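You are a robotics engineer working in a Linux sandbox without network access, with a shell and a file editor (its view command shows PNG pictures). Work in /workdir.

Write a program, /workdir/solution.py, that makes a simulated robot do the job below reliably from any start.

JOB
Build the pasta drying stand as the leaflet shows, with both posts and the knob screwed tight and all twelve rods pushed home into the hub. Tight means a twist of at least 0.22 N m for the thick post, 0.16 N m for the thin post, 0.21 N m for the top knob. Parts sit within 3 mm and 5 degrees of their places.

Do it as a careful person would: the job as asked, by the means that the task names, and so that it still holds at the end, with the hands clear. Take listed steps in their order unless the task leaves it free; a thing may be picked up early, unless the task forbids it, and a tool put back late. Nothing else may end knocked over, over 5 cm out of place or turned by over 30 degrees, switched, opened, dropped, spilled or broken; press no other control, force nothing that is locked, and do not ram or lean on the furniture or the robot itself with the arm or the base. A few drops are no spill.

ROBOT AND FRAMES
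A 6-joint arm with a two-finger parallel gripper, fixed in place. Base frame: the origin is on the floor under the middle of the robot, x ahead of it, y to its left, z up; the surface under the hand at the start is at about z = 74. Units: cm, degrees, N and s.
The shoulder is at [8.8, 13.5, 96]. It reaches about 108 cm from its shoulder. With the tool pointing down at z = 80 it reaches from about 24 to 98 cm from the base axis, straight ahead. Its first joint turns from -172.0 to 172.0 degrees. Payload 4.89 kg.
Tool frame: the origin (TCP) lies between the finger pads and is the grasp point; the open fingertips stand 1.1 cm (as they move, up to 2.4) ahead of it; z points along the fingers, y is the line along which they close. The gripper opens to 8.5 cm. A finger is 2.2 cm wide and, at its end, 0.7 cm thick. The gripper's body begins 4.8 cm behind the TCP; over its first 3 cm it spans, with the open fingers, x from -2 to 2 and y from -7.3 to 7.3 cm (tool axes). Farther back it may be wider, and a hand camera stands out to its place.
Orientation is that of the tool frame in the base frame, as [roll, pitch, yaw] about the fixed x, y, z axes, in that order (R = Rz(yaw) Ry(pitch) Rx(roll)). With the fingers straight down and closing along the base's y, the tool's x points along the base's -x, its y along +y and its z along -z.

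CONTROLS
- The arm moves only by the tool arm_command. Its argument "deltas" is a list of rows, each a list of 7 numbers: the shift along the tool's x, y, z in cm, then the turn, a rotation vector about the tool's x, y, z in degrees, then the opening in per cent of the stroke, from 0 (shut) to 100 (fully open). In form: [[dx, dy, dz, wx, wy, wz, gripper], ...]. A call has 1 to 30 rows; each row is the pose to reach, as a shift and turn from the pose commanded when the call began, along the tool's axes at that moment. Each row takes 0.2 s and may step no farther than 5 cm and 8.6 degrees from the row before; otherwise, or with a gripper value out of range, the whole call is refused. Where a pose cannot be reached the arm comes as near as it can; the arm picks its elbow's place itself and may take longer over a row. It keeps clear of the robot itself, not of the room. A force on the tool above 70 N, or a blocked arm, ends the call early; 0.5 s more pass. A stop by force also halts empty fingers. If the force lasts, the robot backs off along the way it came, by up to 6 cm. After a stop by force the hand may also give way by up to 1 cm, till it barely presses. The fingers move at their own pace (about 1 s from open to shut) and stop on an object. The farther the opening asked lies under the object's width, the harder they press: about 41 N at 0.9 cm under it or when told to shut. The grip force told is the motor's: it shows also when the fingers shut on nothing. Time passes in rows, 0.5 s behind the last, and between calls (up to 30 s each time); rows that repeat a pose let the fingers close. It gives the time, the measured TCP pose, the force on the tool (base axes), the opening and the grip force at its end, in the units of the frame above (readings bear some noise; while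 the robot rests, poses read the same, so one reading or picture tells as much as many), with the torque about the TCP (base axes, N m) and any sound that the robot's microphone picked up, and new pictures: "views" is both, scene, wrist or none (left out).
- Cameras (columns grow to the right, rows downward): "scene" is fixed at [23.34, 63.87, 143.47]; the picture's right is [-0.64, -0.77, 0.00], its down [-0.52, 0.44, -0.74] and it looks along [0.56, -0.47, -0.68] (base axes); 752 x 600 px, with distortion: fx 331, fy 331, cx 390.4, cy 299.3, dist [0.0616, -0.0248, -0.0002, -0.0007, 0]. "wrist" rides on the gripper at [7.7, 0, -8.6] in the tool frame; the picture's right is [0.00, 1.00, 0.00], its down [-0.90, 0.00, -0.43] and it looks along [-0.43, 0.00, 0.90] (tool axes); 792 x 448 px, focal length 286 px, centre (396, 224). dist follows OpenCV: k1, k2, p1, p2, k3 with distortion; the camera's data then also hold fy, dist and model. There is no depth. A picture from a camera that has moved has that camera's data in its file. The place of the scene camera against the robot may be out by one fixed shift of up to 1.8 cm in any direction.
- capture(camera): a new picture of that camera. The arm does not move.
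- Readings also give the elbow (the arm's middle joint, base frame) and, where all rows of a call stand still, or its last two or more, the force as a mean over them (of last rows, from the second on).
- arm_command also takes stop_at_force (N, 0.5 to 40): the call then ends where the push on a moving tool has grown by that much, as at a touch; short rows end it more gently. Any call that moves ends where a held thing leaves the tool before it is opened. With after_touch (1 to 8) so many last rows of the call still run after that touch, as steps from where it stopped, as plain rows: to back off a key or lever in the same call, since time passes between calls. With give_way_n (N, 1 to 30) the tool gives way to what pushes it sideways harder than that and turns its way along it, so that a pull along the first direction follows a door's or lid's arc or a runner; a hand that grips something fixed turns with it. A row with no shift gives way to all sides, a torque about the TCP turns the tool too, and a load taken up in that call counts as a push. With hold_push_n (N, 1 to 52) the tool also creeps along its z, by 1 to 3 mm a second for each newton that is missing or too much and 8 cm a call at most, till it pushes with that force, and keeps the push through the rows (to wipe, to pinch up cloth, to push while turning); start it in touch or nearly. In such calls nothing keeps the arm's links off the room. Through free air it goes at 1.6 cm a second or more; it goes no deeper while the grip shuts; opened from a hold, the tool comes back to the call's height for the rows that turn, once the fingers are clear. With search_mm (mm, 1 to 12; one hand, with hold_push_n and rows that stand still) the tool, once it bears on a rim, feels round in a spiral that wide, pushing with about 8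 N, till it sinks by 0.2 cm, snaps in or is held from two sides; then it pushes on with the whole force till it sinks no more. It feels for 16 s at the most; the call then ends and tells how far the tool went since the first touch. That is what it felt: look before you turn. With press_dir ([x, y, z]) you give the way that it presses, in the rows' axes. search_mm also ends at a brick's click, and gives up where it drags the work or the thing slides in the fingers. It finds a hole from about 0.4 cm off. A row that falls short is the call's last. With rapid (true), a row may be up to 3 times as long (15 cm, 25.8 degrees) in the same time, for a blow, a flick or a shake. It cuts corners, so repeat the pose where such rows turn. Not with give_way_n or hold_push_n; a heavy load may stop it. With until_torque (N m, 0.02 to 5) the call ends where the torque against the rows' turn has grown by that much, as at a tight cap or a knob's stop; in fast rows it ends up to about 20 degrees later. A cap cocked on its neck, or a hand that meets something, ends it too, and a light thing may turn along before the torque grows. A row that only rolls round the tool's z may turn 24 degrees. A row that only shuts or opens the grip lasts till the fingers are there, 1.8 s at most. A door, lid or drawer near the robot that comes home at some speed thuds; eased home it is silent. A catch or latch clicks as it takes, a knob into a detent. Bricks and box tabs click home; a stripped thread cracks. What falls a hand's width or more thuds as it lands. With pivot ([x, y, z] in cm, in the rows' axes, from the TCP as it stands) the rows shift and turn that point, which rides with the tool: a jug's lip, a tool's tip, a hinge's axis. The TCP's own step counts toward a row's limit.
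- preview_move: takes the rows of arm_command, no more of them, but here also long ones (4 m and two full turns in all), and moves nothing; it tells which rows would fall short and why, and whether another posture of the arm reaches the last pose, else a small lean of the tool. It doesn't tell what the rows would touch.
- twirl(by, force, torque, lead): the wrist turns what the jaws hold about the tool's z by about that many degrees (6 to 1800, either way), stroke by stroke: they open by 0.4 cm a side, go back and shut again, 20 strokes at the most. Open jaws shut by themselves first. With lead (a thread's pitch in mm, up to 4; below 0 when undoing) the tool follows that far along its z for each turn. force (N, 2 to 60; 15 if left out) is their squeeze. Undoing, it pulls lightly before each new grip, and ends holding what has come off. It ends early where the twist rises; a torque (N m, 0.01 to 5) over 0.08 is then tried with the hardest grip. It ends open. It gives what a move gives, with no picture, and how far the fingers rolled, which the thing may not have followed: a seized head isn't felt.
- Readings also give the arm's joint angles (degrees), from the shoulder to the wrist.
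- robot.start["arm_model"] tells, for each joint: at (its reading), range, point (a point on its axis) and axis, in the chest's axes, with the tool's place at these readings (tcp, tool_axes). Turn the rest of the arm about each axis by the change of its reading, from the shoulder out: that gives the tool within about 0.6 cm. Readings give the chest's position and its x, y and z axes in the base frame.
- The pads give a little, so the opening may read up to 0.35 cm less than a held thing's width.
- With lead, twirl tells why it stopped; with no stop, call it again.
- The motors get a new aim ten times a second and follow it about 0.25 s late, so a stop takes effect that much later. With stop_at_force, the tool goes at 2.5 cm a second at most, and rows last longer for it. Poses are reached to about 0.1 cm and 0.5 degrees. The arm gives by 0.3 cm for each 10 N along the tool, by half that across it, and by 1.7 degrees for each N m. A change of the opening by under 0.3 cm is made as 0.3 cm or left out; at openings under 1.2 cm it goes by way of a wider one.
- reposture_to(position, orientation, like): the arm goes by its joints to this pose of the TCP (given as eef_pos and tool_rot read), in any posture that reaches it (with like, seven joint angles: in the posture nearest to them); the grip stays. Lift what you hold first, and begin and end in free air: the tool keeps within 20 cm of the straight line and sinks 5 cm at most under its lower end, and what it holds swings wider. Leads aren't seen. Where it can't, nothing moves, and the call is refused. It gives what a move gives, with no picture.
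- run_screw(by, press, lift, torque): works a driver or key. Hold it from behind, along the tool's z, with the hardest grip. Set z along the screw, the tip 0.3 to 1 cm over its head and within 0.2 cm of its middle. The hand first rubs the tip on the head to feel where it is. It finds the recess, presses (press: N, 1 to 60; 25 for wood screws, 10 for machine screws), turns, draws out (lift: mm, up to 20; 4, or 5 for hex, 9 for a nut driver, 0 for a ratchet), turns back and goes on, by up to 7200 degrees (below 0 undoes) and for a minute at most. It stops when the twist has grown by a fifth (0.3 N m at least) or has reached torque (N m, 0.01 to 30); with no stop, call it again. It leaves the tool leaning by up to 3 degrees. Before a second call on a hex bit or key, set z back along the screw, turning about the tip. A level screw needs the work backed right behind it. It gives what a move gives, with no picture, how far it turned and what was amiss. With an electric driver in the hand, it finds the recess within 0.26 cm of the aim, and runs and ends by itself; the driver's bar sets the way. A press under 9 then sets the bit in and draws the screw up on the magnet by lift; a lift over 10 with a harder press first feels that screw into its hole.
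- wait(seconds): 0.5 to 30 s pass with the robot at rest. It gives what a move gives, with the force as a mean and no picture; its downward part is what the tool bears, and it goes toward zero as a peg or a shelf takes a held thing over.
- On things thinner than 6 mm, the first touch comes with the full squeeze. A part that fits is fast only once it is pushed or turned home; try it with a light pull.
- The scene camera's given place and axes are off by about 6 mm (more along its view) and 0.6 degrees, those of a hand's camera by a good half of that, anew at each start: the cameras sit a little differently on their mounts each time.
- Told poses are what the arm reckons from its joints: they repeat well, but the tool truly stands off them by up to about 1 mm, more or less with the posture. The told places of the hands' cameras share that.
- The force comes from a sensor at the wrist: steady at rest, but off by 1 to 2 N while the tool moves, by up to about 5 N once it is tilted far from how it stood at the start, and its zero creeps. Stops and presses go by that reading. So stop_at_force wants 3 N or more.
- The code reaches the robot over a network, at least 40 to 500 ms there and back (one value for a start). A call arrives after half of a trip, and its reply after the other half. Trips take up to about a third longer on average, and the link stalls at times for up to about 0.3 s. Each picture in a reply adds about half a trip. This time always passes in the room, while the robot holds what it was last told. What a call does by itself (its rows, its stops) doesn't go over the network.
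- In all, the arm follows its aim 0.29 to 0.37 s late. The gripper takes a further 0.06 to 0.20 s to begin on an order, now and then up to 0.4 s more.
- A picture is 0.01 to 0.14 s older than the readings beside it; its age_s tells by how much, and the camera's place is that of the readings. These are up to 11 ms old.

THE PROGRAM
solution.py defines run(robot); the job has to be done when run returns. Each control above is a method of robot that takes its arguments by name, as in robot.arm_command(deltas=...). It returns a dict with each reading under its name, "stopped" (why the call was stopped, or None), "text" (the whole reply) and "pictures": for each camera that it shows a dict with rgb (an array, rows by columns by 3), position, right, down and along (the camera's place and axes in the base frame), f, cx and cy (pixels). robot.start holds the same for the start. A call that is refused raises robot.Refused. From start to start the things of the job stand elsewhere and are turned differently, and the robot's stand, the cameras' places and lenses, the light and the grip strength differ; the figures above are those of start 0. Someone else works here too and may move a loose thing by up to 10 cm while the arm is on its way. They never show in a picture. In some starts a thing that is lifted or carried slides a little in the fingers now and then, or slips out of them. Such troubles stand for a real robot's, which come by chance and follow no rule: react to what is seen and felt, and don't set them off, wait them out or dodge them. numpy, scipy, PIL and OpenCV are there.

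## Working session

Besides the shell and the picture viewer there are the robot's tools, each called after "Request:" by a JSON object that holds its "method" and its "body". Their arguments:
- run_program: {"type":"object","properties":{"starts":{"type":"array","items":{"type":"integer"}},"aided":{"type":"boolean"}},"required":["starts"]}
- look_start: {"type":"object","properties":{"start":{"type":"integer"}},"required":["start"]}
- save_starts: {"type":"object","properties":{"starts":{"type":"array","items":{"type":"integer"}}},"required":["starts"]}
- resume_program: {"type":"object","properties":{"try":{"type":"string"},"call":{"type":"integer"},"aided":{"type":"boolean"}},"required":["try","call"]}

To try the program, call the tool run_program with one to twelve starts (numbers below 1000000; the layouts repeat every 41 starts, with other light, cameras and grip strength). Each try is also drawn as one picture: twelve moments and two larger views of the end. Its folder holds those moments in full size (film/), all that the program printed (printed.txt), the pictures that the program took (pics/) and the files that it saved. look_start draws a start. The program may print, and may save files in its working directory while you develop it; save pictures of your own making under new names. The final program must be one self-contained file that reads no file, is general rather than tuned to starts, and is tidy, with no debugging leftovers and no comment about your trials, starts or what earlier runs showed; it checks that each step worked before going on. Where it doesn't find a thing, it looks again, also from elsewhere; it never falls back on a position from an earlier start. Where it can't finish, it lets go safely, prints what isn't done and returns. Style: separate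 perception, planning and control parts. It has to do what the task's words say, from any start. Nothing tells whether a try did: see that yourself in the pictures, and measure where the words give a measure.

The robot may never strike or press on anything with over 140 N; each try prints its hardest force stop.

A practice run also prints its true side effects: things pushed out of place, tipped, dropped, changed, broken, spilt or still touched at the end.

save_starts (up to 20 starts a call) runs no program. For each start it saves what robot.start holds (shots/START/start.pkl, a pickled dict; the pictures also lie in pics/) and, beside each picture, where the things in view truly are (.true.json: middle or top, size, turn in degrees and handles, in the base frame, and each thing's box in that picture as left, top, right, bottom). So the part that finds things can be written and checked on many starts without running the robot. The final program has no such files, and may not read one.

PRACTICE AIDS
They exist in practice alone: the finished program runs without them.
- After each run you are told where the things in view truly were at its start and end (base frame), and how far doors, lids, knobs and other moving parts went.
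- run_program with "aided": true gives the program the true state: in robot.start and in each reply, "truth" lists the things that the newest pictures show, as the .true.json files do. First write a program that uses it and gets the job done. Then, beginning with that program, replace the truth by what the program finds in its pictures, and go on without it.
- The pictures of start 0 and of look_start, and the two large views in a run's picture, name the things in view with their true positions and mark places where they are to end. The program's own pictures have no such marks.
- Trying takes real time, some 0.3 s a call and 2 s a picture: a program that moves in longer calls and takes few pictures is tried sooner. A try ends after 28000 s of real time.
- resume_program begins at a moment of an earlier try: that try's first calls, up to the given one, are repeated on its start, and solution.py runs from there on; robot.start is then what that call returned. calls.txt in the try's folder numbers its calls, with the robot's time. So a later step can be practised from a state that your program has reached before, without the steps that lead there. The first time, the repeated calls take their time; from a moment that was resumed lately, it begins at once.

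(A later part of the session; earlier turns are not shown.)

```bash
cd /workdir && sed -n 1,420p src/20_perception.py
```

```text
# =============================================================================
# Perception
# =============================================================================

# Takes log RGB to tones: log brightness, log red/green and log blue/green.
MIX = np.array([[1 / 3, 1, 0], [1 / 3, -1, -1], [1 / 3, 0, 1]], np.float32)
# Mean and spread of each colour's tones, against those of the table top.
COLOURS = {
    "table": ((-0.10, 0.00, 0.00), (0.22, 0.03, 0.04)),
    "white": ((0.45, 0.035, -0.01), (0.16, 0.03, 0.04)),
    "dark": ((-1.00, 0.04, -0.02), (0.30, 0.06, 0.06)),
    "tile": ((0.00, 0.26, -0.11), (0.30, 0.05, 0.04)),
    "blue": ((-0.30, -0.27, 0.44), (0.35, 0.10, 0.13)),
    "red": ((-0.35, 0.80, -0.07), (0.40, 0.20, 0.08)),
    "brass": ((-0.30, 0.26, -0.62), (0.50, 0.08, 0.15)),
    "wood": ((-0.35, 0.32, -0.32), (0.35, 0.06, 0.08)),
    "beige": ((0.18, 0.16, -0.23), (0.24, 0.035, 0.055)),
}
# The thick post's dark wood takes in the other browns, as its sheen and shade do.
WALNUT = ((-0.85, 0.32, -0.17), (0.45, 0.08, 0.13))

# How far a thing may be from where it is expected: shifts in cm, then turns in degrees.
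ON_TABLE = np.array([3, 3, 0.02, 0.1, 0.1, 20])
ON_STUD = np.array([0.3, 0.3, 0.5, 0.3, 0.3, 0.3])
ANYHOW = np.array([3, 3, 1, 10, 10, 20])
IN_HOLE = np.array([0.1, 0.1, 1, 3, 3, 0.1])
IN_FINGERS = np.array([0.5, 0.03, 0.5, 0.3, 2, 0.3])
IN_PINCH = np.array([1, 0.3, 1, 3, 10, 5])
MOUNT_SLACK = np.array([0.4, 0.4, 0.6, 0.4, 0.4, 0.4])


def sample(image, pixels):
    return map_coordinates(image, [pixels[..., 1], pixels[..., 0]], np.float32, order=1, mode="nearest")


def tones_of(rgb):
    return np.log(rgb + 6) @ MIX


def colour_shares(tones):
    """For each colour, an image of the belief, from 0 to 255, that a pixel has it."""
    def weight(mean, spread):
        distance = (((tones - np.float32(mean)) / np.float32(spread)) ** 2).sum(axis=2)
        return (1 + distance / 8) ** -5.5 / float(np.prod(spread))

    weights, walnut = {name: weight(*model) for name, model in COLOURS.items()}, weight(*WALNUT)
    total = sum(weights.values())
    shares = {name: w / total for name, w in weights.items()}
    shares["walnut"] = (walnut + weights["wood"] + weights["tile"]) / (walnut + total)
    return {name: (255 * share).astype(np.uint8) for name, share in shares.items()}


class Camera:
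    """What all wrist pictures share: the mount's error and the light's colour on the table."""

    def __init__(self):
        self.error = np.zeros(6)
        self.tint = None

    def table_colour(self, tones):
        """The table's tone in one picture, taken from its smooth, grey areas."""
        smooth = cv2.GaussianBlur(tones[..., 0], (0, 0), 1.5)
        rough = cv2.blur(abs(cv2.Laplacian(smooth, -1)), (15, 15))
        calm = tones[:250:2, ::2][rough[:250:2, ::2] < 0.008]
        tint = np.zeros(2) if self.tint is None else self.tint
        grey = calm
        for width in (0.2, 0.08, 0.04) if self.tint is None else (0.04,):
            near = calm[abs(calm[:, 1:] - tint).max(axis=1) < width]
            if len(near) > 500:
                grey, tint = near, np.median(near[:, 1:], axis=0)
        if len(grey) == 0:
            grey = tones.reshape(-1, 3)
        return np.array([np.percentile(grey[:, 0], 45), *(tint if self.tint is None else self.tint)])


class View:
    """One wrist picture, with where it was taken from."""

    def __init__(self, picture, tool, opening, camera):
        self.camera, self.tool = camera, tool
        self.told = Pose(np.array(picture["position"], float),
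                         np.column_stack([picture[k] for k in ("right", "down", "along")]))
        self.focal, self.middle = picture["f"], np.array([picture["cx"], picture["cy"]])
        rgb = cv2.GaussianBlur(np.asarray(picture["rgb"], np.float32), (0, 0), 0.7)
        self.size = np.array(rgb.shape[1::-1])
        self.planes = cv2.split(np.rint(rgb).astype(np.uint8))
        tones = tones_of(rgb)
        self.table = camera.table_colour(tones)
        self.shares = colour_shares(tones - np.float32(self.table))
        self.hand = [box(tool, *spans) for spans in finger_boxes(opening)]
        self.hand.append(box(tool, (-2, 2), (-7.3, 7.3), (-9, -5.4)))

    @property
    def pose(self):
        return self.told @ small_motion(self.camera.error)

    def project(self, points):
        q = self.pose.local(points)
        return self.middle + self.focal * q[..., :2] / np.maximum(q[..., 2:], 0.01)

    def sees(self, points, solids=()):
        (u, v), eye = np.moveaxis(self.project(points), -1, 0), self.pose.p
        seen = (u > 2) & (u < self.size[0] - 3) & (v > 2) & (v < self.size[1] - 3)
        framed = points[seen]
        seen[seen] = ~np.any([solid.hides(eye, framed) for solid in (*self.hand, *solids)], axis=0)
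        return seen

    def colour_at(self, colour, points):
        u, v = np.moveaxis(np.clip(np.rint(self.project(points)), 0, self.size - 1).astype(int), -1, 0)
        return self.shares[colour][v, u] / 255

    def rgb_at(self, pixels):
        return np.stack([sample(plane, pixels) for plane in self.planes], axis=-1)

    def brightness_at(self, points):
        return tones_of(self.rgb_at(self.project(points)))[..., 0]

    def signal_at(self, pixels):
        """Brightness and two colour differences, in units of the table's brightness."""
        return self.rgb_at(pixels) @ (MIX * [1, 1.5, 1.5]) / np.exp(self.table[0])


# ---- finding things by colour and shape -------------------------------------

def grid(middle, reach, step):
    """Points on the table within a distance of a place."""
    ticks = np.arange(-reach, reach + step / 2, step)
    offsets = np.stack([*np.meshgrid(ticks, ticks), np.zeros((len(ticks),) * 2)], axis=-1).reshape(-1, 3)
    return flat(middle) + Z * TABLE + offsets[norm(offsets, axis=1) <= reach]


def colour_seen(views, colour, points, solids=()):
    """The mean belief in a colour at points, over the views that see them; 0 if none does."""
    total, count = np.zeros((2, *points.shape[:-1]))
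    for view in views:
        seen = view.sees(points, solids)
        total += seen * view.colour_at(colour, points)
        count += seen
    return total / np.maximum(count, 1)


def contrast(views, colour, probes, solids):
    """How much more of a colour each candidate has just inside its outline than just outside."""
    total = weight = 0
    for view in views:
        inner, outer = probes(view.pose.p)
        seen = view.sees(inner, solids) & view.sees(outer, solids)
        gain = seen * (view.colour_at(colour, inner) - view.colour_at(colour, outer))
        trust = seen.mean(axis=-1) ** 3
        total = total + trust * gain.sum(axis=-1) / np.maximum(seen.sum(axis=-1), 1)
        weight = weight + trust
    return total / np.maximum(weight, 0.5)


def cylinder_outline(eye, centres, axes, length, radius, sides):
    """Points round the outlines of many cylinders as seen from an eye."""
    sight = centres - eye
    side = unit(np.cross(axes, sight))
    front = np.cross(side, axes) * -np.sign(dot(axes, sight) + 1e-9)[:, None]
    arc = np.radians([30, 70, 110, 150])
    flank = np.linspace(-0.8, 0.8, sides)
    around = np.concatenate([arc, -arc, np.zeros(sides), np.full(sides, np.pi)])[:, None]
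    along = np.concatenate([np.ones(4), -np.ones(4), flank, flank])[:, None]
    return (centres[:, None] + axes[:, None] * along * length / 2
            + radius * (side[:, None] * np.cos(around) + front[:, None] * np.sin(around)))


def likeness(views, part, centres, axes, solids=()):
    """How well the pictures show the part at each of many places."""
    gap, sides = np.clip(0.25 * part.radius, 0.3, 0.8), int(part.length / 2) + 1

    def probes(some, eye):
        return [cylinder_outline(eye, centres[some], axes[some], part.length + 2 * grow, part.radius + grow, sides)
                for grow in (-gap, gap)]

    batches = [slice(i, i + 2000) for i in range(0, len(centres), 2000)]
    return np.concatenate([[], *(contrast(views, part.colour, partial(probes, some), solids) for some in batches)])


def candidates(views, part, area, height, lying, solids=(), most=1):
    """The likeliest places of a part whose middle is at a height over the area."""
    centres = area + Z * height
    probes = heading(np.arange(0, 360, 90)) * 0.85 * part.radius if part.radius > 6 else np.zeros((1, 3))
    centres = centres[colour_seen(views, part.colour, centres[:, None] + probes, solids).mean(axis=1) > 0.3]
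    if lying:
        centres, axes = lines_through(centres, part)
    else:
        for sign in (1, -1) if part.radius < 6 else ():
            centres = centres[colour_seen(views, part.colour, centres + sign * 0.4 * part.length * Z, solids) > 0.3]
        axes = np.tile(Z, (len(centres), 1))
    scores, found = likeness(views, part, centres, axes, solids), []
    while len(found) < most and np.any(scores > 0.35):
        best = scores.argmax()
        found.append(Thing.about(part, centres[best], axes[best]))
        scores[found[-1].solids()[0].distance(centres) < 0.4] = 0
    return found


def lines_through(spots, part):
    """The middles and directions of level lines, as long as a part, that run through the spots."""
    tree, ways = KDTree(spots), heading(np.arange(0, 180, min(15, 50 * part.radius / part.length)))
    centres, axes = np.repeat(spots, len(ways), axis=0), np.tile(ways, (len(spots), 1))
    gaps = np.zeros(len(centres))
    for share in (0.42, -0.42, 0.14, -0.14, 0.28, -0.28, 0.35, -0.35):
        gaps += tree.query(centres + share * part.length * axes, distance_upper_bound=0.4)[0] > 0.4
        centres, axes, gaps = centres[gaps < 2], axes[gaps < 2], gaps[gaps < 2]
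    return centres, axes


def find_table(views, near):
    """The frame in the middle of the table top, x pointing away from the robot."""
    ticks = np.arange(-130, 131.0)
    cells = np.stack([*np.meshgrid(ticks, ticks, indexing="ij"), np.zeros((len(ticks),) * 2)], axis=-1)
    middle = flat(near) + Z * TABLE
    top = colour_seen(views, "table", cells + middle).astype(np.float32)
    size, best = np.array(TABLE_SIZE[::-1], int), (-np.inf, None)
    for yaw in azimuth(near) + np.arange(-80, 80, 1.0):
        turned = sample(top, (cells @ turn(Z * yaw).T)[..., 1::-1] - ticks[0])
        inner, whole, outer = (cv2.boxFilter(turned, -1, tuple(map(int, size + grow)), normalize=False)
                               for grow in (-5, 1, 7))
        score = (whole - inner) - (outer - whole)
        cell = np.unravel_index(score.argmax(), score.shape)
        best = max(best, (score[cell], upright(upright(middle, yaw).world(cells[cell]), yaw)), key=lambda b: b[0])
    return best[1]


def find_leaflet(views, area):
    """The frame on the leaflet's lower edge, or None."""
    slope = np.array([np.sin(np.radians(LEAFLET_LEAN)), 0, np.cos(np.radians(LEAFLET_LEAN))])
    spots = area[colour_seen(views, "white", area + Z * 0.5) > 0.3]
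    yaws = np.arange(0, 360, 2.0)
    spots, backs = np.repeat(spots, len(yaws), axis=0), np.tile(heading(yaws), (len(spots), 1))

    def on_sheet(sideways, up):
        return (spots[:, None] + np.cross(Z, backs)[:, None] * np.array(sideways)[:, None]
                + (backs * slope[0] + Z * slope[2])[:, None] * np.array(up)[:, None])

    for sideways, up, colour in ((19, 0.8, "white"), (-19, 0.8, "white"), (0, -2.5, "table")):
        keep = colour_seen(views, colour, on_sheet([sideways], [up])[:, 0]) > 0.3
        spots, backs = spots[keep], backs[keep]
    if len(spots) == 0:
        return None
    edge, rise = np.linspace(-19, 19, 9), np.linspace(2, LEAFLET_SLANT - 3, 6)

    def border(grow):
        flank = np.full(6, LEAFLET_WIDTH / 2 + grow)
        return on_sheet([*edge, *flank, *-flank], [*np.full(9, -grow), *rise, *rise])

    scores = contrast(views, "white", lambda eye: (border(-0.6), border(0.8)), ())
    best = scores.argmax()
    return upright(spots[best], azimuth(backs[best])) if scores[best] > 0.4 else None


# ---- measuring things by their edges ----------------------------------------

def outline(view, thing):
    """Points on a thing's visible outline and bore, with their outward normals in the picture."""
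    frame, solids, pieces = thing.frame, thing.solids(), []
    circle = heading(np.arange(0, 360, 7.5))
    for i, lump in enumerate(thing.part.lumps):
        rings = np.vstack([circle * r + Z * h for h, r in lump])
        pieces.append((rings, 1, solids[:i] + solids[i + 1:len(thing.part.lumps)]))
    if thing.part.hole:
        height, radius = thing.part.hole
        pieces.append((circle * radius + Z * height * (frame.local(view.pose.p)[2] > 0), -1, []))
    points, normals = [np.zeros((0, 3))], [np.zeros((0, 2))]
    for rings, outward, own in pieces:
        rings = frame.world(rings)
        rings = rings[view.pose.local(rings)[:, 2] > 1]
        if len(rings) < 3:
            continue
        pixels = view.project(rings)
        hull = cv2.convexHull(pixels.astype(np.float32), returnPoints=False)[:, 0]
        hull = np.append(hull, hull[0])
        steps = np.diff(pixels[hull], axis=0)
        run = np.append(0, np.cumsum(norm(steps, axis=1)))
        marks = np.linspace(0, run[-1], int(np.clip(run[-1] / 3, 12, 150)), endpoint=False)
        spots = np.column_stack([np.interp(marks, run, c) for c in rings[hull].T])
        along = unit(steps[np.searchsorted(run, marks, "right") - 1])
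        seen = view.sees(spots, own)
        points.append(spots[seen])
        normals.append(outward * along[seen, ::-1] * [1, -1])
    return np.vstack(points), np.vstack(normals)


@dataclass
class Edges:
    """Where a picture shows edges near a thing's outline."""
    points: np.ndarray     # on the outline
    slopes: np.ndarray     # pixels along the normal for each cm that a point moves
    offsets: np.ndarray    # pixels from the outline to the edge
    weights: np.ndarray

    def rows(self, frame):
        """How the outline's offsets change with a small motion in a frame."""
        twist = np.radians(np.cross(self.points - frame.p, self.slopes))
        return np.hstack([self.slopes @ frame.R, twist @ frame.R])

    @property
    def met(self):
        """Which points of the outline lie on an edge of the right colour."""
        return (abs(self.offsets) < np.maximum(1.2, 0.09 * norm(self.slopes, axis=1))) & (self.weights > 0.25)

    def support(self):
        return self.met.sum() / max(len(self.met), 12)


def find_edges(view, thing, reach, solids=()):
    """Looks across the outline, up to reach cm to either side, for the part's edge."""
    points, normals = outline(view, thing)
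    seen = view.sees(points, solids)
    points, normals = points[seen], normals[seen]
    pose, pixels = view.pose, view.project(points)
    scale = view.focal / pose.local(points)[:, 2:]
    slopes = scale * np.column_stack([normals, -dot(normals, pixels - view.middle) / view.focal]) @ pose.R.T
    width = np.maximum(reach * scale, 2.0)
    span = np.ceil(width.max(initial=0)) + 4
    steps = np.arange(-span, span + 0.25, 0.5)
    lines = pixels[:, None] + normals[:, None] * steps[:, None]
    change = 2 * norm(gaussian_filter1d(view.signal_at(lines), 1.4, axis=1, order=1), axis=-1)
    own = gaussian_filter1d(sample(view.shares[thing.part.colour], lines) / 255, 1.5, axis=1)
    inside, outside = np.roll(own, 5, axis=1), np.roll(own, -5, axis=1)
    merit = np.minimum(change / 0.05, 1) * (0.4 * inside + 0.6 * np.maximum(inside - outside, 0) + 0.05)
    peaks = (change >= np.roll(change, 1, axis=1)) & (change > np.roll(change, -1, axis=1))
    merit *= peaks & (abs(steps) <= width)
    best = np.argmax(merit * np.sqrt(change) * (1 - 0.4 * (steps / width) ** 2), axis=1)
    i, best = np.arange(len(best)), np.clip(best, 1, len(steps) - 2)
    before, peak, after = (change[i, best + k] for k in (-1, 0, 1))
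    shift = 0.5 * (after - before) / np.maximum(2 * peak - before - after, 1e-9)
    return Edges(points, slopes, steps[best] + 0.5 * np.clip(shift, -1, 1), merit[i, best])


def agreement(view, thing, solids=()):
    """A thing's support if each way that its outline faces counts alike, a rod's ends as much as its sides."""
    edges = find_edges(view, thing, 0.15, solids)
    ways = unit(edges.slopes)
    shares = 1 / np.maximum((ways @ ways.T > 0.85).sum(axis=1), 5)
    return shares @ edges.met / max(shares.sum(), 1)


def robust_step(rows, offsets, weights, x, slack):
    """A least-squares step that discounts stray edges and keeps x within its slack."""
    step = np.zeros(len(x))
    for scale in (8, 4, 2, 1, 0.7, 0.5, 0.5):
        w = weights / (1 + ((offsets - rows @ step) / scale) ** 2) / 2
        step = np.linalg.solve((rows.T * w) @ rows + np.diag(slack ** -2.0),
                               (rows.T * w) @ offsets - x / slack ** 2)
    return step


def fit(views, thing, slack, solids=(), frame=None, reach=0.8):
    """Moves a thing, within its slack in a frame, onto the pictures' edges. Gives its support too."""
    frame = frame or upright(thing.centre)
    x = np.zeros(6)
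    for narrowing in (1, 0.5, 0.25, 0.15, 0.15):
        moved = thing.moved(frame @ small_motion(x) @ frame.inverse())
        found = [find_edges(view, moved, reach * narrowing, solids) for view in views]
        edges = Edges(*(np.concatenate(c) for c in zip(*(vars(e).values() for e in found))))
        pivot = frame.shifted(frame.R @ x[:3])
        x = x + robust_step(edges.rows(pivot), edges.offsets, edges.weights, x, slack)
    return thing.moved(frame @ small_motion(x) @ frame.inverse()), edges.support()


def fit_loose(view, guess, solids):
    """Fits a part that rests on or over the table, if it lies also farther along its axis. Gives its support too."""
    fits = [fit([view], guess.slid(by), ON_TABLE, solids) for by in ((0, 1.2, -1.2) if guess.lying else (0,))]
    return max(fits, key=lambda f: agreement(view, f[0], solids))


def fit_mounted(views, place, solids):
    """Fits a part on its stud or in its hole, where it may stand out a little. Gives its support too."""
    slack, frame = IN_HOLE if place.part is ROD else ON_STUD, place.slid(HOLE_DEPTH / 2).frame
    fits = [fit(views, place.slid(by), slack, solids, frame, 0.6) for by in (0, 0.8, 1.6)]
    return max(fits, key=lambda f: f[1])


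def calibrate(camera, views, things, solids=()):
    """Finds the camera mount's error from upright things seen in several views; refines them too."""
    slack = np.concatenate([MOUNT_SLACK, np.full(2 * len(things), 5.0)])
    for reach in (1.5, 0.8, 0.4, 0.2, 0.15):
        rows, offsets, weights = [], [], []
        for view, (i, thing) in product(views, enumerate(things)):
            edges = find_edges(view, thing, reach, solids)
            block = np.zeros((len(edges.offsets), len(slack)))
            block[:, :6] = -edges.rows(view.pose)
            block[:, 6 + 2 * i:8 + 2 * i] = edges.slopes[:, :2]
            rows.append(block)
            offsets.append(edges.offsets)
            weights.append(edges.weights)
        x = np.concatenate([camera.error, np.zeros(2 * len(things))])
        step = robust_step(np.vstack(rows), np.concatenate(offsets), np.concatenate(weights), x, slack)
        camera.error = camera.error + step[:6]
        things = [replace(t, base=t.base + [*d, 0]) for t, d in zip(things, step[6:].reshape(-1, 2))]
    return things


def stud_contrast(views, thing, solids=()):
    """How strongly something stands out where the thing's stud should be."""
    spots = thing.base + thing.axis * np.linspace(thing.part.length + 0.3, thing.part.stud - 0.2, 8)[:, None]
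    side, strengths = across(thing.axis)[0], [0.0]
    for view in views:
        seen = spots[view.sees(spots, [*solids, thing.solids()[0]])]
        lines = view.signal_at(view.project(seen[:, None] + side * np.arange(-0.7, 0.8, 0.1)[:, None]))[..., 0]
        strengths.extend(abs(np.diff(lines, 2)).sum(axis=1))
    return np.mean(strengths)


def right_way_round(views, thing, solids=()):
    """Tells the top end of a lying part from its bottom."""
    both = (thing, thing.reversed())
    if thing.part.stud:
        return max(both, key=lambda t: stud_contrast(views, t, solids))
    if thing.part is KNOB:
        return max((fit(views, t, ON_TABLE, solids, reach=0.5) for t in both), key=lambda f: f[1])[0]
    return thing


def fit_fallen(views, guess, solids):
    """Fits a part that may have come to rest tilted or overturned. Gives its support too, less some doubt."""
    leans = Z * np.array([[-0.45], [-0.2], [0.2], [0.45]]) if guess.lying else 0.55 * heading(np.arange(0, 360, 60))
```

```bash
cd /workdir && sed -n 420,500p src/20_perception.py; cat src/30_planning.py
```

```text
    leans = Z * np.array([[-0.45], [-0.2], [0.2], [0.45]]) if guess.lying else 0.55 * heading(np.arange(0, 360, 60))
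    best = fit(views, guess, ANYHOW, solids)
    for lean in leans if best[1] < 0.7 else ():
        tilted = Thing.about(guess.part, guess.centre, unit(guess.axis + lean))
        best = max(best, fit(views, tilted, ANYHOW, solids, reach=1.2), key=lambda f: f[1])
    thing, support = best
    if thing.part is HUB:
        overturned, other = fit(views, thing.reversed(), ANYHOW, solids)
        thing, support = (overturned, other) if other > support + 0.14 else best
    return thing, support - 0.06


def find_parts(views, part, area, solids, most, floors, fallen=False):
    """Looks for loose parts that rest on floors at some heights over the table."""
    stances = [(part.length / 2, False)] * (part is not ROD) + [(part.radius, True)] * (part.radius < 2)
    guesses = [guess for floor, (height, lying) in product(floors, stances)
               for guess in candidates(views, part, area, floor + height, lying, solids, most + 1)]
    fits = [fit(views, guess, ON_TABLE, solids) for guess in guesses]
    fits += [fit_fallen(views, guess, solids) for guess in guesses if fallen]
    found = []
    for thing, support in sorted(fits, key=lambda f: -f[1]):
        if support > 0.55 and all(other.solids()[0].distance(thing.centre) > 0.4 for other in found):
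            found.append(right_way_round(views, thing, solids) if thing.lying else thing)
    return found[:most]


def hole_phase(views, hub, solids=()):
    """The azimuth of one of the hub's side holes, from the dark spots round its rim; or None."""
    angles, wave = np.arange(0, 360, 0.5), 0
    ways = heading(angles)
    for view in views:
        spots = hub.base + ways * HUB.radius + Z * (HOLE_HEIGHT + np.array([-0.25, 0, 0.25]))[:, None, None]
        tone = view.brightness_at(spots).mean(axis=0)
        tone = tone - gaussian_filter1d(tone, 30, mode="wrap")
        aside = wrap(angles - azimuth(view.pose.p - hub.base))
        window = np.cos(np.radians(2 * aside)) ** 2 * (abs(aside) < 45) * view.sees(spots[1], solids)
        wave -= np.sum(window * tone * np.exp(1j * np.radians(RODS * angles))) / max(window.sum(), 30)
    return np.degrees(np.angle(wave)) / RODS if abs(wave) > 0.1 * len(views) else None


def hole_offset(view, mouth, out):
    """How far to the left of its expected place a hole in the hub's rim is seen; or None."""
    plane = np.array([np.cross(Z, out), Z])
    shifts = np.array(list(product(np.arange(-1.2, 1.21, 0.02), np.arange(-0.3, 0.31, 0.05))))
    rays = heading(np.linspace(-10, 190, 15))[:, :2] @ plane
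    inner, outer = (view.brightness_at(mouth + (shifts @ plane)[:, None] + rays * radius)
                    for radius in (HOLE_RADIUS - 0.07, HOLE_RADIUS + 0.07))
    scores = np.sort(outer - inner, axis=1)[:, :10].mean(axis=1)
    facing = unit(view.pose.p - mouth) @ out > 0.4
    return shifts[scores.argmax(), 0] if facing and scores.max() > 0.25 else None


def fit_held(view, guess, slack=None):
    """Fits a held part, given and returned in the tool frame."""
    if slack is None:
        slack = IN_PINCH if abs(guess.axis[1]) > 0.7 else IN_FINGERS
    return fit([view], guess.moved(view.tool), slack, frame=view.tool @ PADS, reach=0.6)[0].moved(view.tool.inverse())


def held_agreement(view, held):
    return agreement(view, held.moved(view.tool))


def refit_held(view, before):
    """Finds a held part again, however it may have slid between the pads; or None."""
    steps = np.arange(-2, 2.1, 0.25)
    slides = [before.moved(view.tool @ PADS @ small_motion(np.array([x, 0, z, 0, tip, 0])) @ PADS.inverse())
              for x, z, tip in product(steps, steps, range(-40, 41, 5))]
    scores = likeness([view], before.part, *np.array([(t.centre, t.axis) for t in slides]).swapaxes(0, 1))
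    near, far = fit_held(view, before), fit_held(view, slides[scores.argmax()].moved(view.tool.inverse()))
    seems = far if held_agreement(view, far) > held_agreement(view, near) + 0.15 else near
    if held_agreement(view, seems) < 0.35:
        return None
    eye, ends = view.tool.local(view.pose.p), [(before.at(h), seems.at(h)) for h in (0, seems.part.length)]
    return seems if any(norm(np.cross(unit(a - eye), b - a)) > 0.12 for a, b in ends) else before


# =============================================================================
# Planning
# =============================================================================

BASE_AXIS, SHOULDER_HEIGHT = np.array([6.0, 0.0, 0.0]), 96.0
UPPER_ARM, FOREARM, WRIST_OFFSET, WRIST_LINK, HAND = 42.5, 39.2, 13.4, 10.0, 24.2
BODY = [Solid(upright(BASE_AXIS + Z * 50), np.array([13, 13, 50]), True),       # the robot's pedestal
        Solid(upright([-11, -15, 90]), np.array([4.5, 4.5, 90]), True)]         # the mast that stands on it
MAST_BEARING = -85.0     # the hand clears the mast up to here at any reach
ROLL_LIMIT = 171.0
MARGIN = 2.0             # the robot passes things at this distance where it can
STANDOFF = 9.0           # the hand looks at a part from this far behind its grasp
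LET_GO = 4.0             # it draws back this far from a part that it has set in place
LIFT = Z * 3.0           # a part leaves the table, and comes back to it, by this step
OVERHANG = 11.5          # a rod that is held farther from its end cannot be steered into its hole
HOVER = 1.2              # a held part waits this far before its stud or hole


def wrist_axes(places, pointing):
    """The wrist's centre, the normal of the arm's plane and the direction of the last wrist link."""
    centre = places - HAND * pointing
    reach = np.maximum(norm(flat(centre - BASE_AXIS), axis=-1), WRIST_OFFSET)
    left = heading(azimuth(centre - BASE_AXIS) - np.degrees(np.arcsin(WRIST_OFFSET / reach)) + 90)
    return centre, left, unit(np.cross(pointing, left))


def roll_of(places, turns):
    """The angle of the arm's last joint."""
    link, front = wrist_axes(places, turns[..., 2])[2], -turns[..., 0]
    return np.degrees(np.arctan2(dot(np.cross(link, front), turns[..., 2]), dot(link, front)))


def rolled(places, pointing, roll):
    """Tool orientations with the fingers pointing a given way and the last joint at a given angle."""
    link, a = wrist_axes(places, pointing)[2], np.radians(roll)[..., None]
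    x = -link * np.cos(a) - np.cross(pointing, link) * np.sin(a)
    return np.stack([x, np.cross(pointing, x), pointing], axis=-1)


def arm_spheres(places, turns):
    """Spheres that cover the arm's links at tool poses, their radii, and which poses are in reach."""
    pointing = turns[..., 2]
    centre, left, link = wrist_axes(places, pointing)
    shoulder = BASE_AXIS + Z * SHOULDER_HEIGHT
    wrist = centre - WRIST_LINK * link - WRIST_OFFSET * left
    span = norm(wrist - shoulder, axis=-1, keepdims=True)
    way = (wrist - shoulder) / span
    foot = (span ** 2 + UPPER_ARM ** 2 - FOREARM ** 2) / (2 * span)
    elbow = shoulder + way * foot + np.cross(way, left) * np.sqrt(np.maximum(UPPER_ARM ** 2 - foot ** 2, 0))
    reached = ((span[:, 0] < UPPER_ARM + FOREARM - 0.45) & (span[:, 0] > 22) & (abs(dot(pointing, left)) < 0.85)
               & (abs(roll_of(places, turns)) <= ROLL_LIMIT))
    links = [((shoulder + elbow) / 2 + 13.5 * left, elbow + 13.5 * left, 4, 6.5),
             (elbow + 8 * left, elbow, 2, 6.8), (elbow, wrist, 14, 6.9),
             (wrist - 1.5 * left, centre - WRIST_LINK * link, 4, 5.2),
             (centre - (WRIST_LINK + 2) * link, centre, 4, 5.3),
             (centre - 2 * pointing, places - 9.5 * pointing, 6, 4.7)]
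    spheres = np.stack([a + (b - a) * t for a, b, n, _ in links for t in np.linspace(0, 1, n)], axis=1)
    return spheres, np.concatenate([np.full(n, r) for _, _, n, r in links]), reached


def hand_spheres(opening):
    """Spheres in the tool frame that cover the fingers and the camera, and their radii."""
    points, radii = [np.array([8.2, 0, -9.7]), np.array([4.5, 0, -11.5])], [3.9, 3.0]
    for spans in finger_boxes(opening):
        ticks = [np.linspace(low, high, int((high - low) / 1.6) + 2) for low, high in spans]
        corners = list(product(*ticks))
        points += corners
        radii += [0.0 if spans[0][1] < 1.5 else 0.6] * len(corners)
    return np.array(points), np.array(radii)


def clearance(places, turns, opening, solids, load=None):
    """The least gap between the robot, with what it holds, and the solids; -9 where out of reach."""
    spheres, radii, reached = arm_spheres(places, turns)
    points, sizes = hand_spheres(opening)
    if load is not None:
        shell = load.shell()
        points, sizes = np.vstack([points, shell]), np.append(sizes, np.zeros(len(shell)))
    gaps = np.full(len(places), 9.0)
    hand = places[:, None] + points @ np.swapaxes(turns, 1, 2)
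    for centres, margins in ((spheres, radii), (hand, sizes)):
        middle = centres.mean(axis=1)
        extent = norm(centres - middle[:, None], axis=-1).max(axis=1) + margins.max() + 3
        for solid in solids:
            near = reached & (solid.distance(middle) < extent)
            if near.any():
                gaps[near] = np.minimum(gaps[near], (solid.distance(centres[near]) - margins).min(axis=1))
        gaps[(centres[..., 2] - margins).min(axis=1) < TABLE + 0.05] = -1
    return np.where(reached, gaps, -9.0)


def unpack(poses):
    return np.array([pose.p for pose in poses]), np.array([pose.R for pose in poses])


def between(start, goal, step, degrees=7.5):
    """Poses along a straight line, start left out, on which the last joint keeps within its range."""
    first, last = roll_of(*unpack([start, goal]))
    count = int(np.ceil(max(norm(goal.p - start.p) / step, 1)))
    while True:
        t = np.linspace(0, 1, count + 1)
        places = start.p + (goal.p - start.p) * t[:, None]
        pointing = unit(start.R[:, 2] + (goal.R[:, 2] - start.R[:, 2]) * t[:, None])
        turns = rolled(places, pointing, first + (last - first) * t)
        widest = norm(turn_vector(np.swapaxes(turns[:-1], 1, 2) @ turns[1:]), axis=1).max()
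        if widest <= degrees or count > 200:
            return [Pose(*pose) for pose in zip(places[1:], turns[1:])]
        count = max(count + 1, int(count * widest / degrees))


def carried(pose, shift, lean=0.0, roll=0.0):
    """A tool pose after a shift, with the last joint and the fingers' direction changed only as told."""
    place, joint = pose.p + shift, np.clip(roll_of(pose.p, pose.R) + roll, -ROLL_LIMIT + 0.1, ROLL_LIMIT - 0.1)
    return Pose(place, rolled(place, unit(pose.R[:, 2] + lean), joint))


def detour(start, goal, free):
    """The corners of the shortest way with one plain step away from each end; or None."""
    def vias(end):
        shifts = [Z * rise for rise in (4, 8, 13, 19, 25, 32, 39)] + [-end.R[:, 2] * 8]
        shifts += [Z * rise + heading(azimuth(end.p - BASE_AXIS) + side) * far for rise, far, side
                   in product((3, 12, 22, 32), (8, 16), (180, 120, -120, 60, -60, 0))]
        return [(0.0, end)] + [(norm(shift) + 0.5 * norm(flat(shift)), carried(end, shift)) for shift in shifts]

    pairs = sorted(product(vias(start), vias(goal)), key=lambda ab: ab[0][0] + ab[1][0] + norm(ab[0][1].p - ab[1][1].p))
    known, tries = {start: True, goal: True}, 0
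    for (_, a), (_, b) in pairs:
        for via, leg in ((a, (start, a)), (b, (b, goal))):
            if via not in known:
                known[via] = free(*leg)
        if known[a] and known[b]:
            if free(a, b):
                return [via for via in (a, b) if via not in (start, goal)] + [goal]
            tries += 1
            if tries > 200:
                break
    return None


def ramble(start, goal, free):
    """The corners of a way found by random steps from both ends; or None."""
    random, trees = np.random.default_rng(0), ([[start]], [[goal]])
    for i in range(1500):
        own, other = trees[i % 2], trees[1 - i % 2]
        branch, size = own[random.integers(len(own))], random.uniform(0.3, 1.5)
        step = carried(branch[-1], size * random.normal([0, 0, 2], 6), size * random.normal(0, 0.15, 3),
                       size * random.normal(0, 20))
        if step.R[2, 2] > -0.5 or not free(branch[-1], step):
            continue
        own.append(branch + [step])
        link = min(other, key=lambda b: norm(b[-1].p - step.p))
        if free(step, link[-1]):
            way, corners = (own[-1] + link[::-1])[::1 if i % 2 == 0 else -1], []
            while len(way) > 1:
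                way = way[max(k for k in range(1, len(way)) if k == 1 or free(way[0], way[k])):]
                corners.append(way[0])
            return corners
    return None


def route(start, goal, opening, solids, load=None):
    """The corners of a short, low way clear of the solids, the goal last; or None.

    The way keeps a margin; near an end that is tight itself, it need only be no tighter.
    """
    ends = clearance(*unpack([start, goal]), opening, solids, load)
    if ends[1] < -2:
        return None

    def free(a, b, near):
        places, turns = unpack(between(a, b, 1.0, 5))
        away = norm(places[:, None] - [start.p, goal.p], axis=-1)
        need = np.maximum(ends, -0.3) - 0.15 + 0.2 * np.maximum(away - near, 0)
        gaps = clearance(places, turns, opening, solids, load)
        return np.all((gaps >= np.minimum(need.min(axis=1), MARGIN)) | (away[:, 0] < 1.1) & (ends[0] < -2))

    for search, near in ((detour, 0), (detour, 8), (ramble, 8)):
        corners = search(start, goal, partial(free, near=near))
        if corners:
            return corners
    return None


def way_out(pose, opening, solids):
    """The nearest pose in a straight line at which the open fingers are clear of a part between them; or None."""
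    x, z = pose.R[:, 0], pose.R[:, 2]
    for shift in (-5 * z, -8 * z, 5.5 * x, -5.5 * x):
        gaps = clearance(*unpack([pose, *between(pose, pose.shifted(shift), 0.5)]), opening, solids)
        if gaps.min() > max(gaps[0] - 0.2, -1) and gaps[-1] > 1.2:
            return pose.shifted(shift)
    return None


@dataclass(frozen=True, eq=False)
class Grasp:
    thing: Thing
    pose: Pose
    held: Thing          # the part in the tool frame
    opening: float       # on the way in
    width: float         # when shut on the part
    cost: float

    def carried_to(self, thing):
        """The same grasp on the part at a slightly different place."""
        R = swing(self.thing.axis, thing.axis)
        pose = Pose(thing.centre + R @ (self.pose.p - self.thing.centre), R @ self.pose.R)
        return replace(self, thing=thing, pose=pose)


def backed_off(pose, by):
    return pose.shifted(-pose.R[:, 2] * by)


def rim_pinch(yaw, flip, lean, height):
    """A tool pose, in the dish's frame, with the fingertips to both sides of its wall."""
    out, a = heading(yaw), np.radians(lean)
    z, x = -Z * np.cos(a) - out * np.sin(a), flip * np.cross(Z, out)
    return Pose(out * (6.75 + 0.22 * height) + Z * height - z * fingertip(0), np.column_stack([x, np.cross(z, x), z]))


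def rim_grasps(dish):
    """Pinches of the dish's wall. A hand that leans more than the wall does tips the dish up as it shuts."""
    for yaw, flip, lean in product(range(0, 360, 15), (1, -1), DISH_SLOPE + np.arange(0, 43, 7)):
        height = max(0.8, 0.15 + 1.85 * np.sin(np.radians(lean)))
        held = Thing(DISH, np.zeros(3), Z).moved(rim_pinch(yaw, flip, DISH_SLOPE, height).inverse())
        yield Grasp(dish, dish.frame @ rim_pinch(yaw, flip, lean, height), held, 2.2, 0.47, lean - DISH_SLOPE)


def scoop(yaw, flip, tip, bite, opening):
    """A tool pose, in the hub's frame, with a finger reaching by bite past the rim on the boss's side."""
    out, a = heading(yaw), np.radians(tip)
    z, x, pad = Z * np.sin(a) - out * np.cos(a), flip * np.cross(Z, out), Z * np.cos(a) + out * np.sin(a)
    place = out * HUB.radius + Z * HUB.length + pad * (0.15 - opening / 2) + z * (bite - fingertip(opening))
    return Pose(place, np.column_stack([x, np.cross(z, x), z]))


def scoop_grasps(hub):
    """Grasps of an overturned hub by its faces. The lower finger tips it up as the hand shuts."""
    for yaw, flip, tip, bite in product(range(0, 360, 10), (1, -1), (10, 20, 28, 33, 38, 43), (0.6, 1.6)):
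        held = Thing(HUB, np.zeros(3), Z).moved(scoop(yaw, flip, 0, bite + 0.3, HUB.length + 0.3).inverse())
        pose = hub.frame @ scoop(yaw, flip, tip, bite, STROKE)
        yield Grasp(hub, pose, held, STROKE, HUB.length, 2 * tip - 10 * bite + 16)


def top_grasps(thing):
    """Grasps from above of a standing part, the hub by its boss."""
    height, width = {THICK: (6.0, 3.6), THIN: (7.8, 2.8), HUB: (0, 3.8),
                     COLLAR: (0, 2.75), KNOB: (0.9, 3.25)}[thing.part]
    floor = HUB.length if thing.part is HUB else 0
    for yaw, lean in product(range(0, 360, 15), range(-50, 51, 10)):
        R = pointing_down(yaw, lean)
        tip = Z * max(height, floor + 0.15 + 1.12 * abs(R[2, 0])) + heading(yaw) * np.clip(lean / 60, -0.65, 0.65)
        pose = thing.frame @ Pose(tip - R[:, 2] * fingertip(width), R)
        yield Grasp(thing, pose, thing.moved(pose.inverse()), width + 1.7, width, max(0.2 * lean, -0.4 * lean))


def side_grasp(thing, height, front, lean, bank, cost):
    """A grasp across a lying part; the tool's -x heads along front times its axis.

    It is of no use unless the table lets the pads reach past the part's middle.
    """
    width = 2 * thing.part.radius
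    R = turn(thing.axis * bank) @ pointing_down(azimuth(front * thing.axis), lean)
    spot = thing.at(height)
    floor = max(TABLE, spot[2] - REST_DEPTH) if thing.part is ROD else TABLE
    room = (spot[2] - floor - 0.15 - 1.12 * abs(R[2, 0]) - (width / 2 + 1.3) * abs(R[2, 1])) / -R[2, 2]
    past = min(1.0, room)
    bite = past * np.cos(np.radians(lean)) + 1.12 * abs(np.sin(np.radians(lean)))
    pose = Pose(spot - R[:, 2] * (fingertip(width) - past), R)
    opening = width + (1.2 if thing.part is ROD else 1.8)
    cost += 15 * (1 - past) if bite > 0.25 else np.inf
    return Grasp(thing, pose, thing.moved(pose.inverse()), opening, width, cost)


def grasps(thing):
    part = thing.part
    if part is DISH:
        return list(rim_grasps(thing))
    if thing.overturned:
        return list(scoop_grasps(thing))
    if not thing.lying:
        return list(top_grasps(thing))
    if part is ROD:
        return [side_grasp(rod, height, front, lean, bank,
                           2 * abs(height - 6.3) + 8 * (front > 0) + 0.3 * abs(lean) + 0.4 * abs(bank))
                for rod, height, front, lean, bank in product(
                    (thing, thing.reversed()), (6.3, 5.2, 7.4, 8.5, 10, 13), (-1, 1),
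                    (0, 12, -12, 22, -22, 32, -32, 42, -42, -52), (0, 15, -15))]
    return [side_grasp(thing, share * part.length, front, lean, bank,
                       (lean / 12) ** 2 + 0.5 * max(lean, 0) + 25 * (0.72 - share) + 0.4 * abs(bank))
            for share, front, lean, bank in product(
                (0.72, 0.5, 0.3), (1, -1), (-50, -45, -38, -30, -22, -11, 0, 11, 22, 30, 38), (0, 20, -20))]


def strain(poses, gaps):
    """A cost for tool poses that are tight or near the last joint's limits."""
    return 12 * np.maximum(1.2 - gaps, 0) ** 2 + (abs(roll_of(*unpack(poses))) / 110) ** 3


def least_gap(poses, shifts, opening, solids):
    """The clearance of each pose, the least over some shifts of it."""
    places, turns = unpack(poses)
    return np.min([clearance(places + shift(turns), turns, opening, solids) for shift in shifts], axis=0)


def lead_of(target):
    """The shift from a part's place in the stand to where it waits just clear of its stud or hole."""
    return target.axis * (HOVER + (HOLE_DEPTH if target.part is ROD else stud_end(target.part) - level(target.part)))


def plan_placing(grasp, held, target, lead, solids):
    """The cost and the tool pose of the best way to set a part, given in the tool frame, at a target; or None."""
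    if lead[2] < HOVER and norm(held.base) > OVERHANG:
        return None
    hand = held.frame.inverse()
    first = azimuth(Z @ target.frame.R) - azimuth(hand.R @ (Z @ grasp.pose.R)) if target.lying else 0
    spins = np.arange(0, 360, ROD_FACET if target.lying else 10)
    poses = [target.frame @ upright(np.zeros(3), first + spin) @ hand for spin in spins]
    poses = [pose for pose in poses if angle(pose.R[:, 2], -Z) < 70]
    if not poses:
        return None
    places, turns = unpack(poses)
    gaps = least_gap(poses, (lambda R: 0, lambda R: lead, lambda R: -LET_GO * R[..., 2]), grasp.opening, solids)
    rolling = abs(roll_of(places, turns) - roll_of(grasp.pose.p, grasp.pose.R))
    costs = strain(poses, gaps) + rolling / 90 + (angle(turns[..., 2], -Z) / 12) ** 2
    costs[gaps < 0.05] = np.inf
    return (costs.min(), poses[costs.argmin()]) if np.isfinite(costs.min()) else None


def plan_transfer(thing, target, lead, solids, failed=()):
    """The best grasp of a thing with which it can be set at a target, with the cost of it all; or None.

    Tool poses like those at which a grasp has failed come last.
    """
    options = grasps(thing)
    poses = [grasp.pose for grasp in options]
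    gaps = least_gap(poses, [lambda R, by=by: -by * R[..., 2] for by in (0, 4, STANDOFF)], options[0].opening, solids)
    costs = np.array([grasp.cost for grasp in options]) + strain(poses, gaps)
    places, turns = unpack(poses)
    for pose in failed:
        costs += 50 * (norm(places - pose.p, axis=1) < 3) * (angle(turns[..., 2], pose.R[:, 2]) < 13)
    best, least, tried = None, np.inf, 0
    for i in np.argsort(costs):
        if costs[i] >= least or tried > 25:
            break
        placing = gaps[i] >= 0.1 and plan_placing(options[i], options[i].held, target, lead, solids)
        tried += bool(placing)
        if placing and costs[i] + placing[0] < least:
            least = costs[i] + placing[0]
            best = replace(options[i], cost=least)
    return best


def roomy_spots(area, table, solids, most=5):
    """Places on the table, well apart, that are within easy reach and far from all things."""
    edge = (np.array(TABLE_SIZE) / 2 - abs(table.local(area)[:, :2])).min(axis=1)
    room = np.min([solid.distance(area + Z * 2) for solid in solids] + [edge], axis=0)
    merit, spots = np.minimum(room, 15) - 0.4 * np.maximum(abs(norm(flat(area - BASE_AXIS), axis=1) - 60) - 12, 0), []
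    merit[room < 8] = -np.inf
    while len(spots) < most and np.isfinite(merit.max()):
        spots.append(area[merit.argmax()])
        merit[norm(area - spots[-1], axis=1) < 10] = -np.inf
    return spots


def laid_at(thing, spots):
    """The ways that a thing can be left at the spots: as it rests now, or an overturned hub righted on its rim."""
    ways = heading(np.arange(0, 360, 60))
    if thing.overturned:
        ways = unit(ways * 0.8 + Z)
    elif not thing.lying:
        ways = [Z]
    heights = [thing.part.radius * norm(flat(way)) + thing.part.length / 2 * way[2] for way in ways]
    return [Thing.about(thing.part, spot + Z * height, way) for spot in spots for way, height in zip(ways, heights)]


def plan_shift(thing, target, spots, solids, later_solids, limit):
    """A place to which a thing can be moved now and from which it can be taken to its target later; or None.

    Neither move may cost more than the limit.
    """
    best, least = None, np.inf
    for place in laid_at(thing, spots):
        onward = plan_transfer(place, target, lead_of(target), later_solids)
        there = onward and onward.cost < min(least, limit) and plan_transfer(thing, place, LIFT, solids)
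        if there and there.cost < limit and onward.cost + 0.3 * there.cost < least:
            best, least = place, onward.cost + 0.3 * there.cost
    return best


def viewpoints(target, distance, leans, solids, opening, load=None):
    """Free tool poses that have a target near the middle of the picture, the least twisted first."""
    poses = []
    for lean, side in product(leans, (0, 40, -40, 80, -80, 120, -120, 155, -155)):
        R = pointing_down(azimuth(target - BASE_AXIS) + side, lean)
        poses.append(Pose(target - R @ [7.7 - 0.3 * distance, 0, 0.95 * distance - 8.6], R))
    gaps = clearance(*unpack(poses), opening, solids, load)
    return [pose for pose, gap in zip(poses, gaps) if gap > 2]


def overview(bearing, radius):
    """A tool pose high over the table."""
    bearing = max(bearing, MAST_BEARING)
    return Pose(BASE_AXIS + heading(bearing) * radius + Z * (TABLE + 42), pointing_down(bearing, 5 * (radius > 70)))
```

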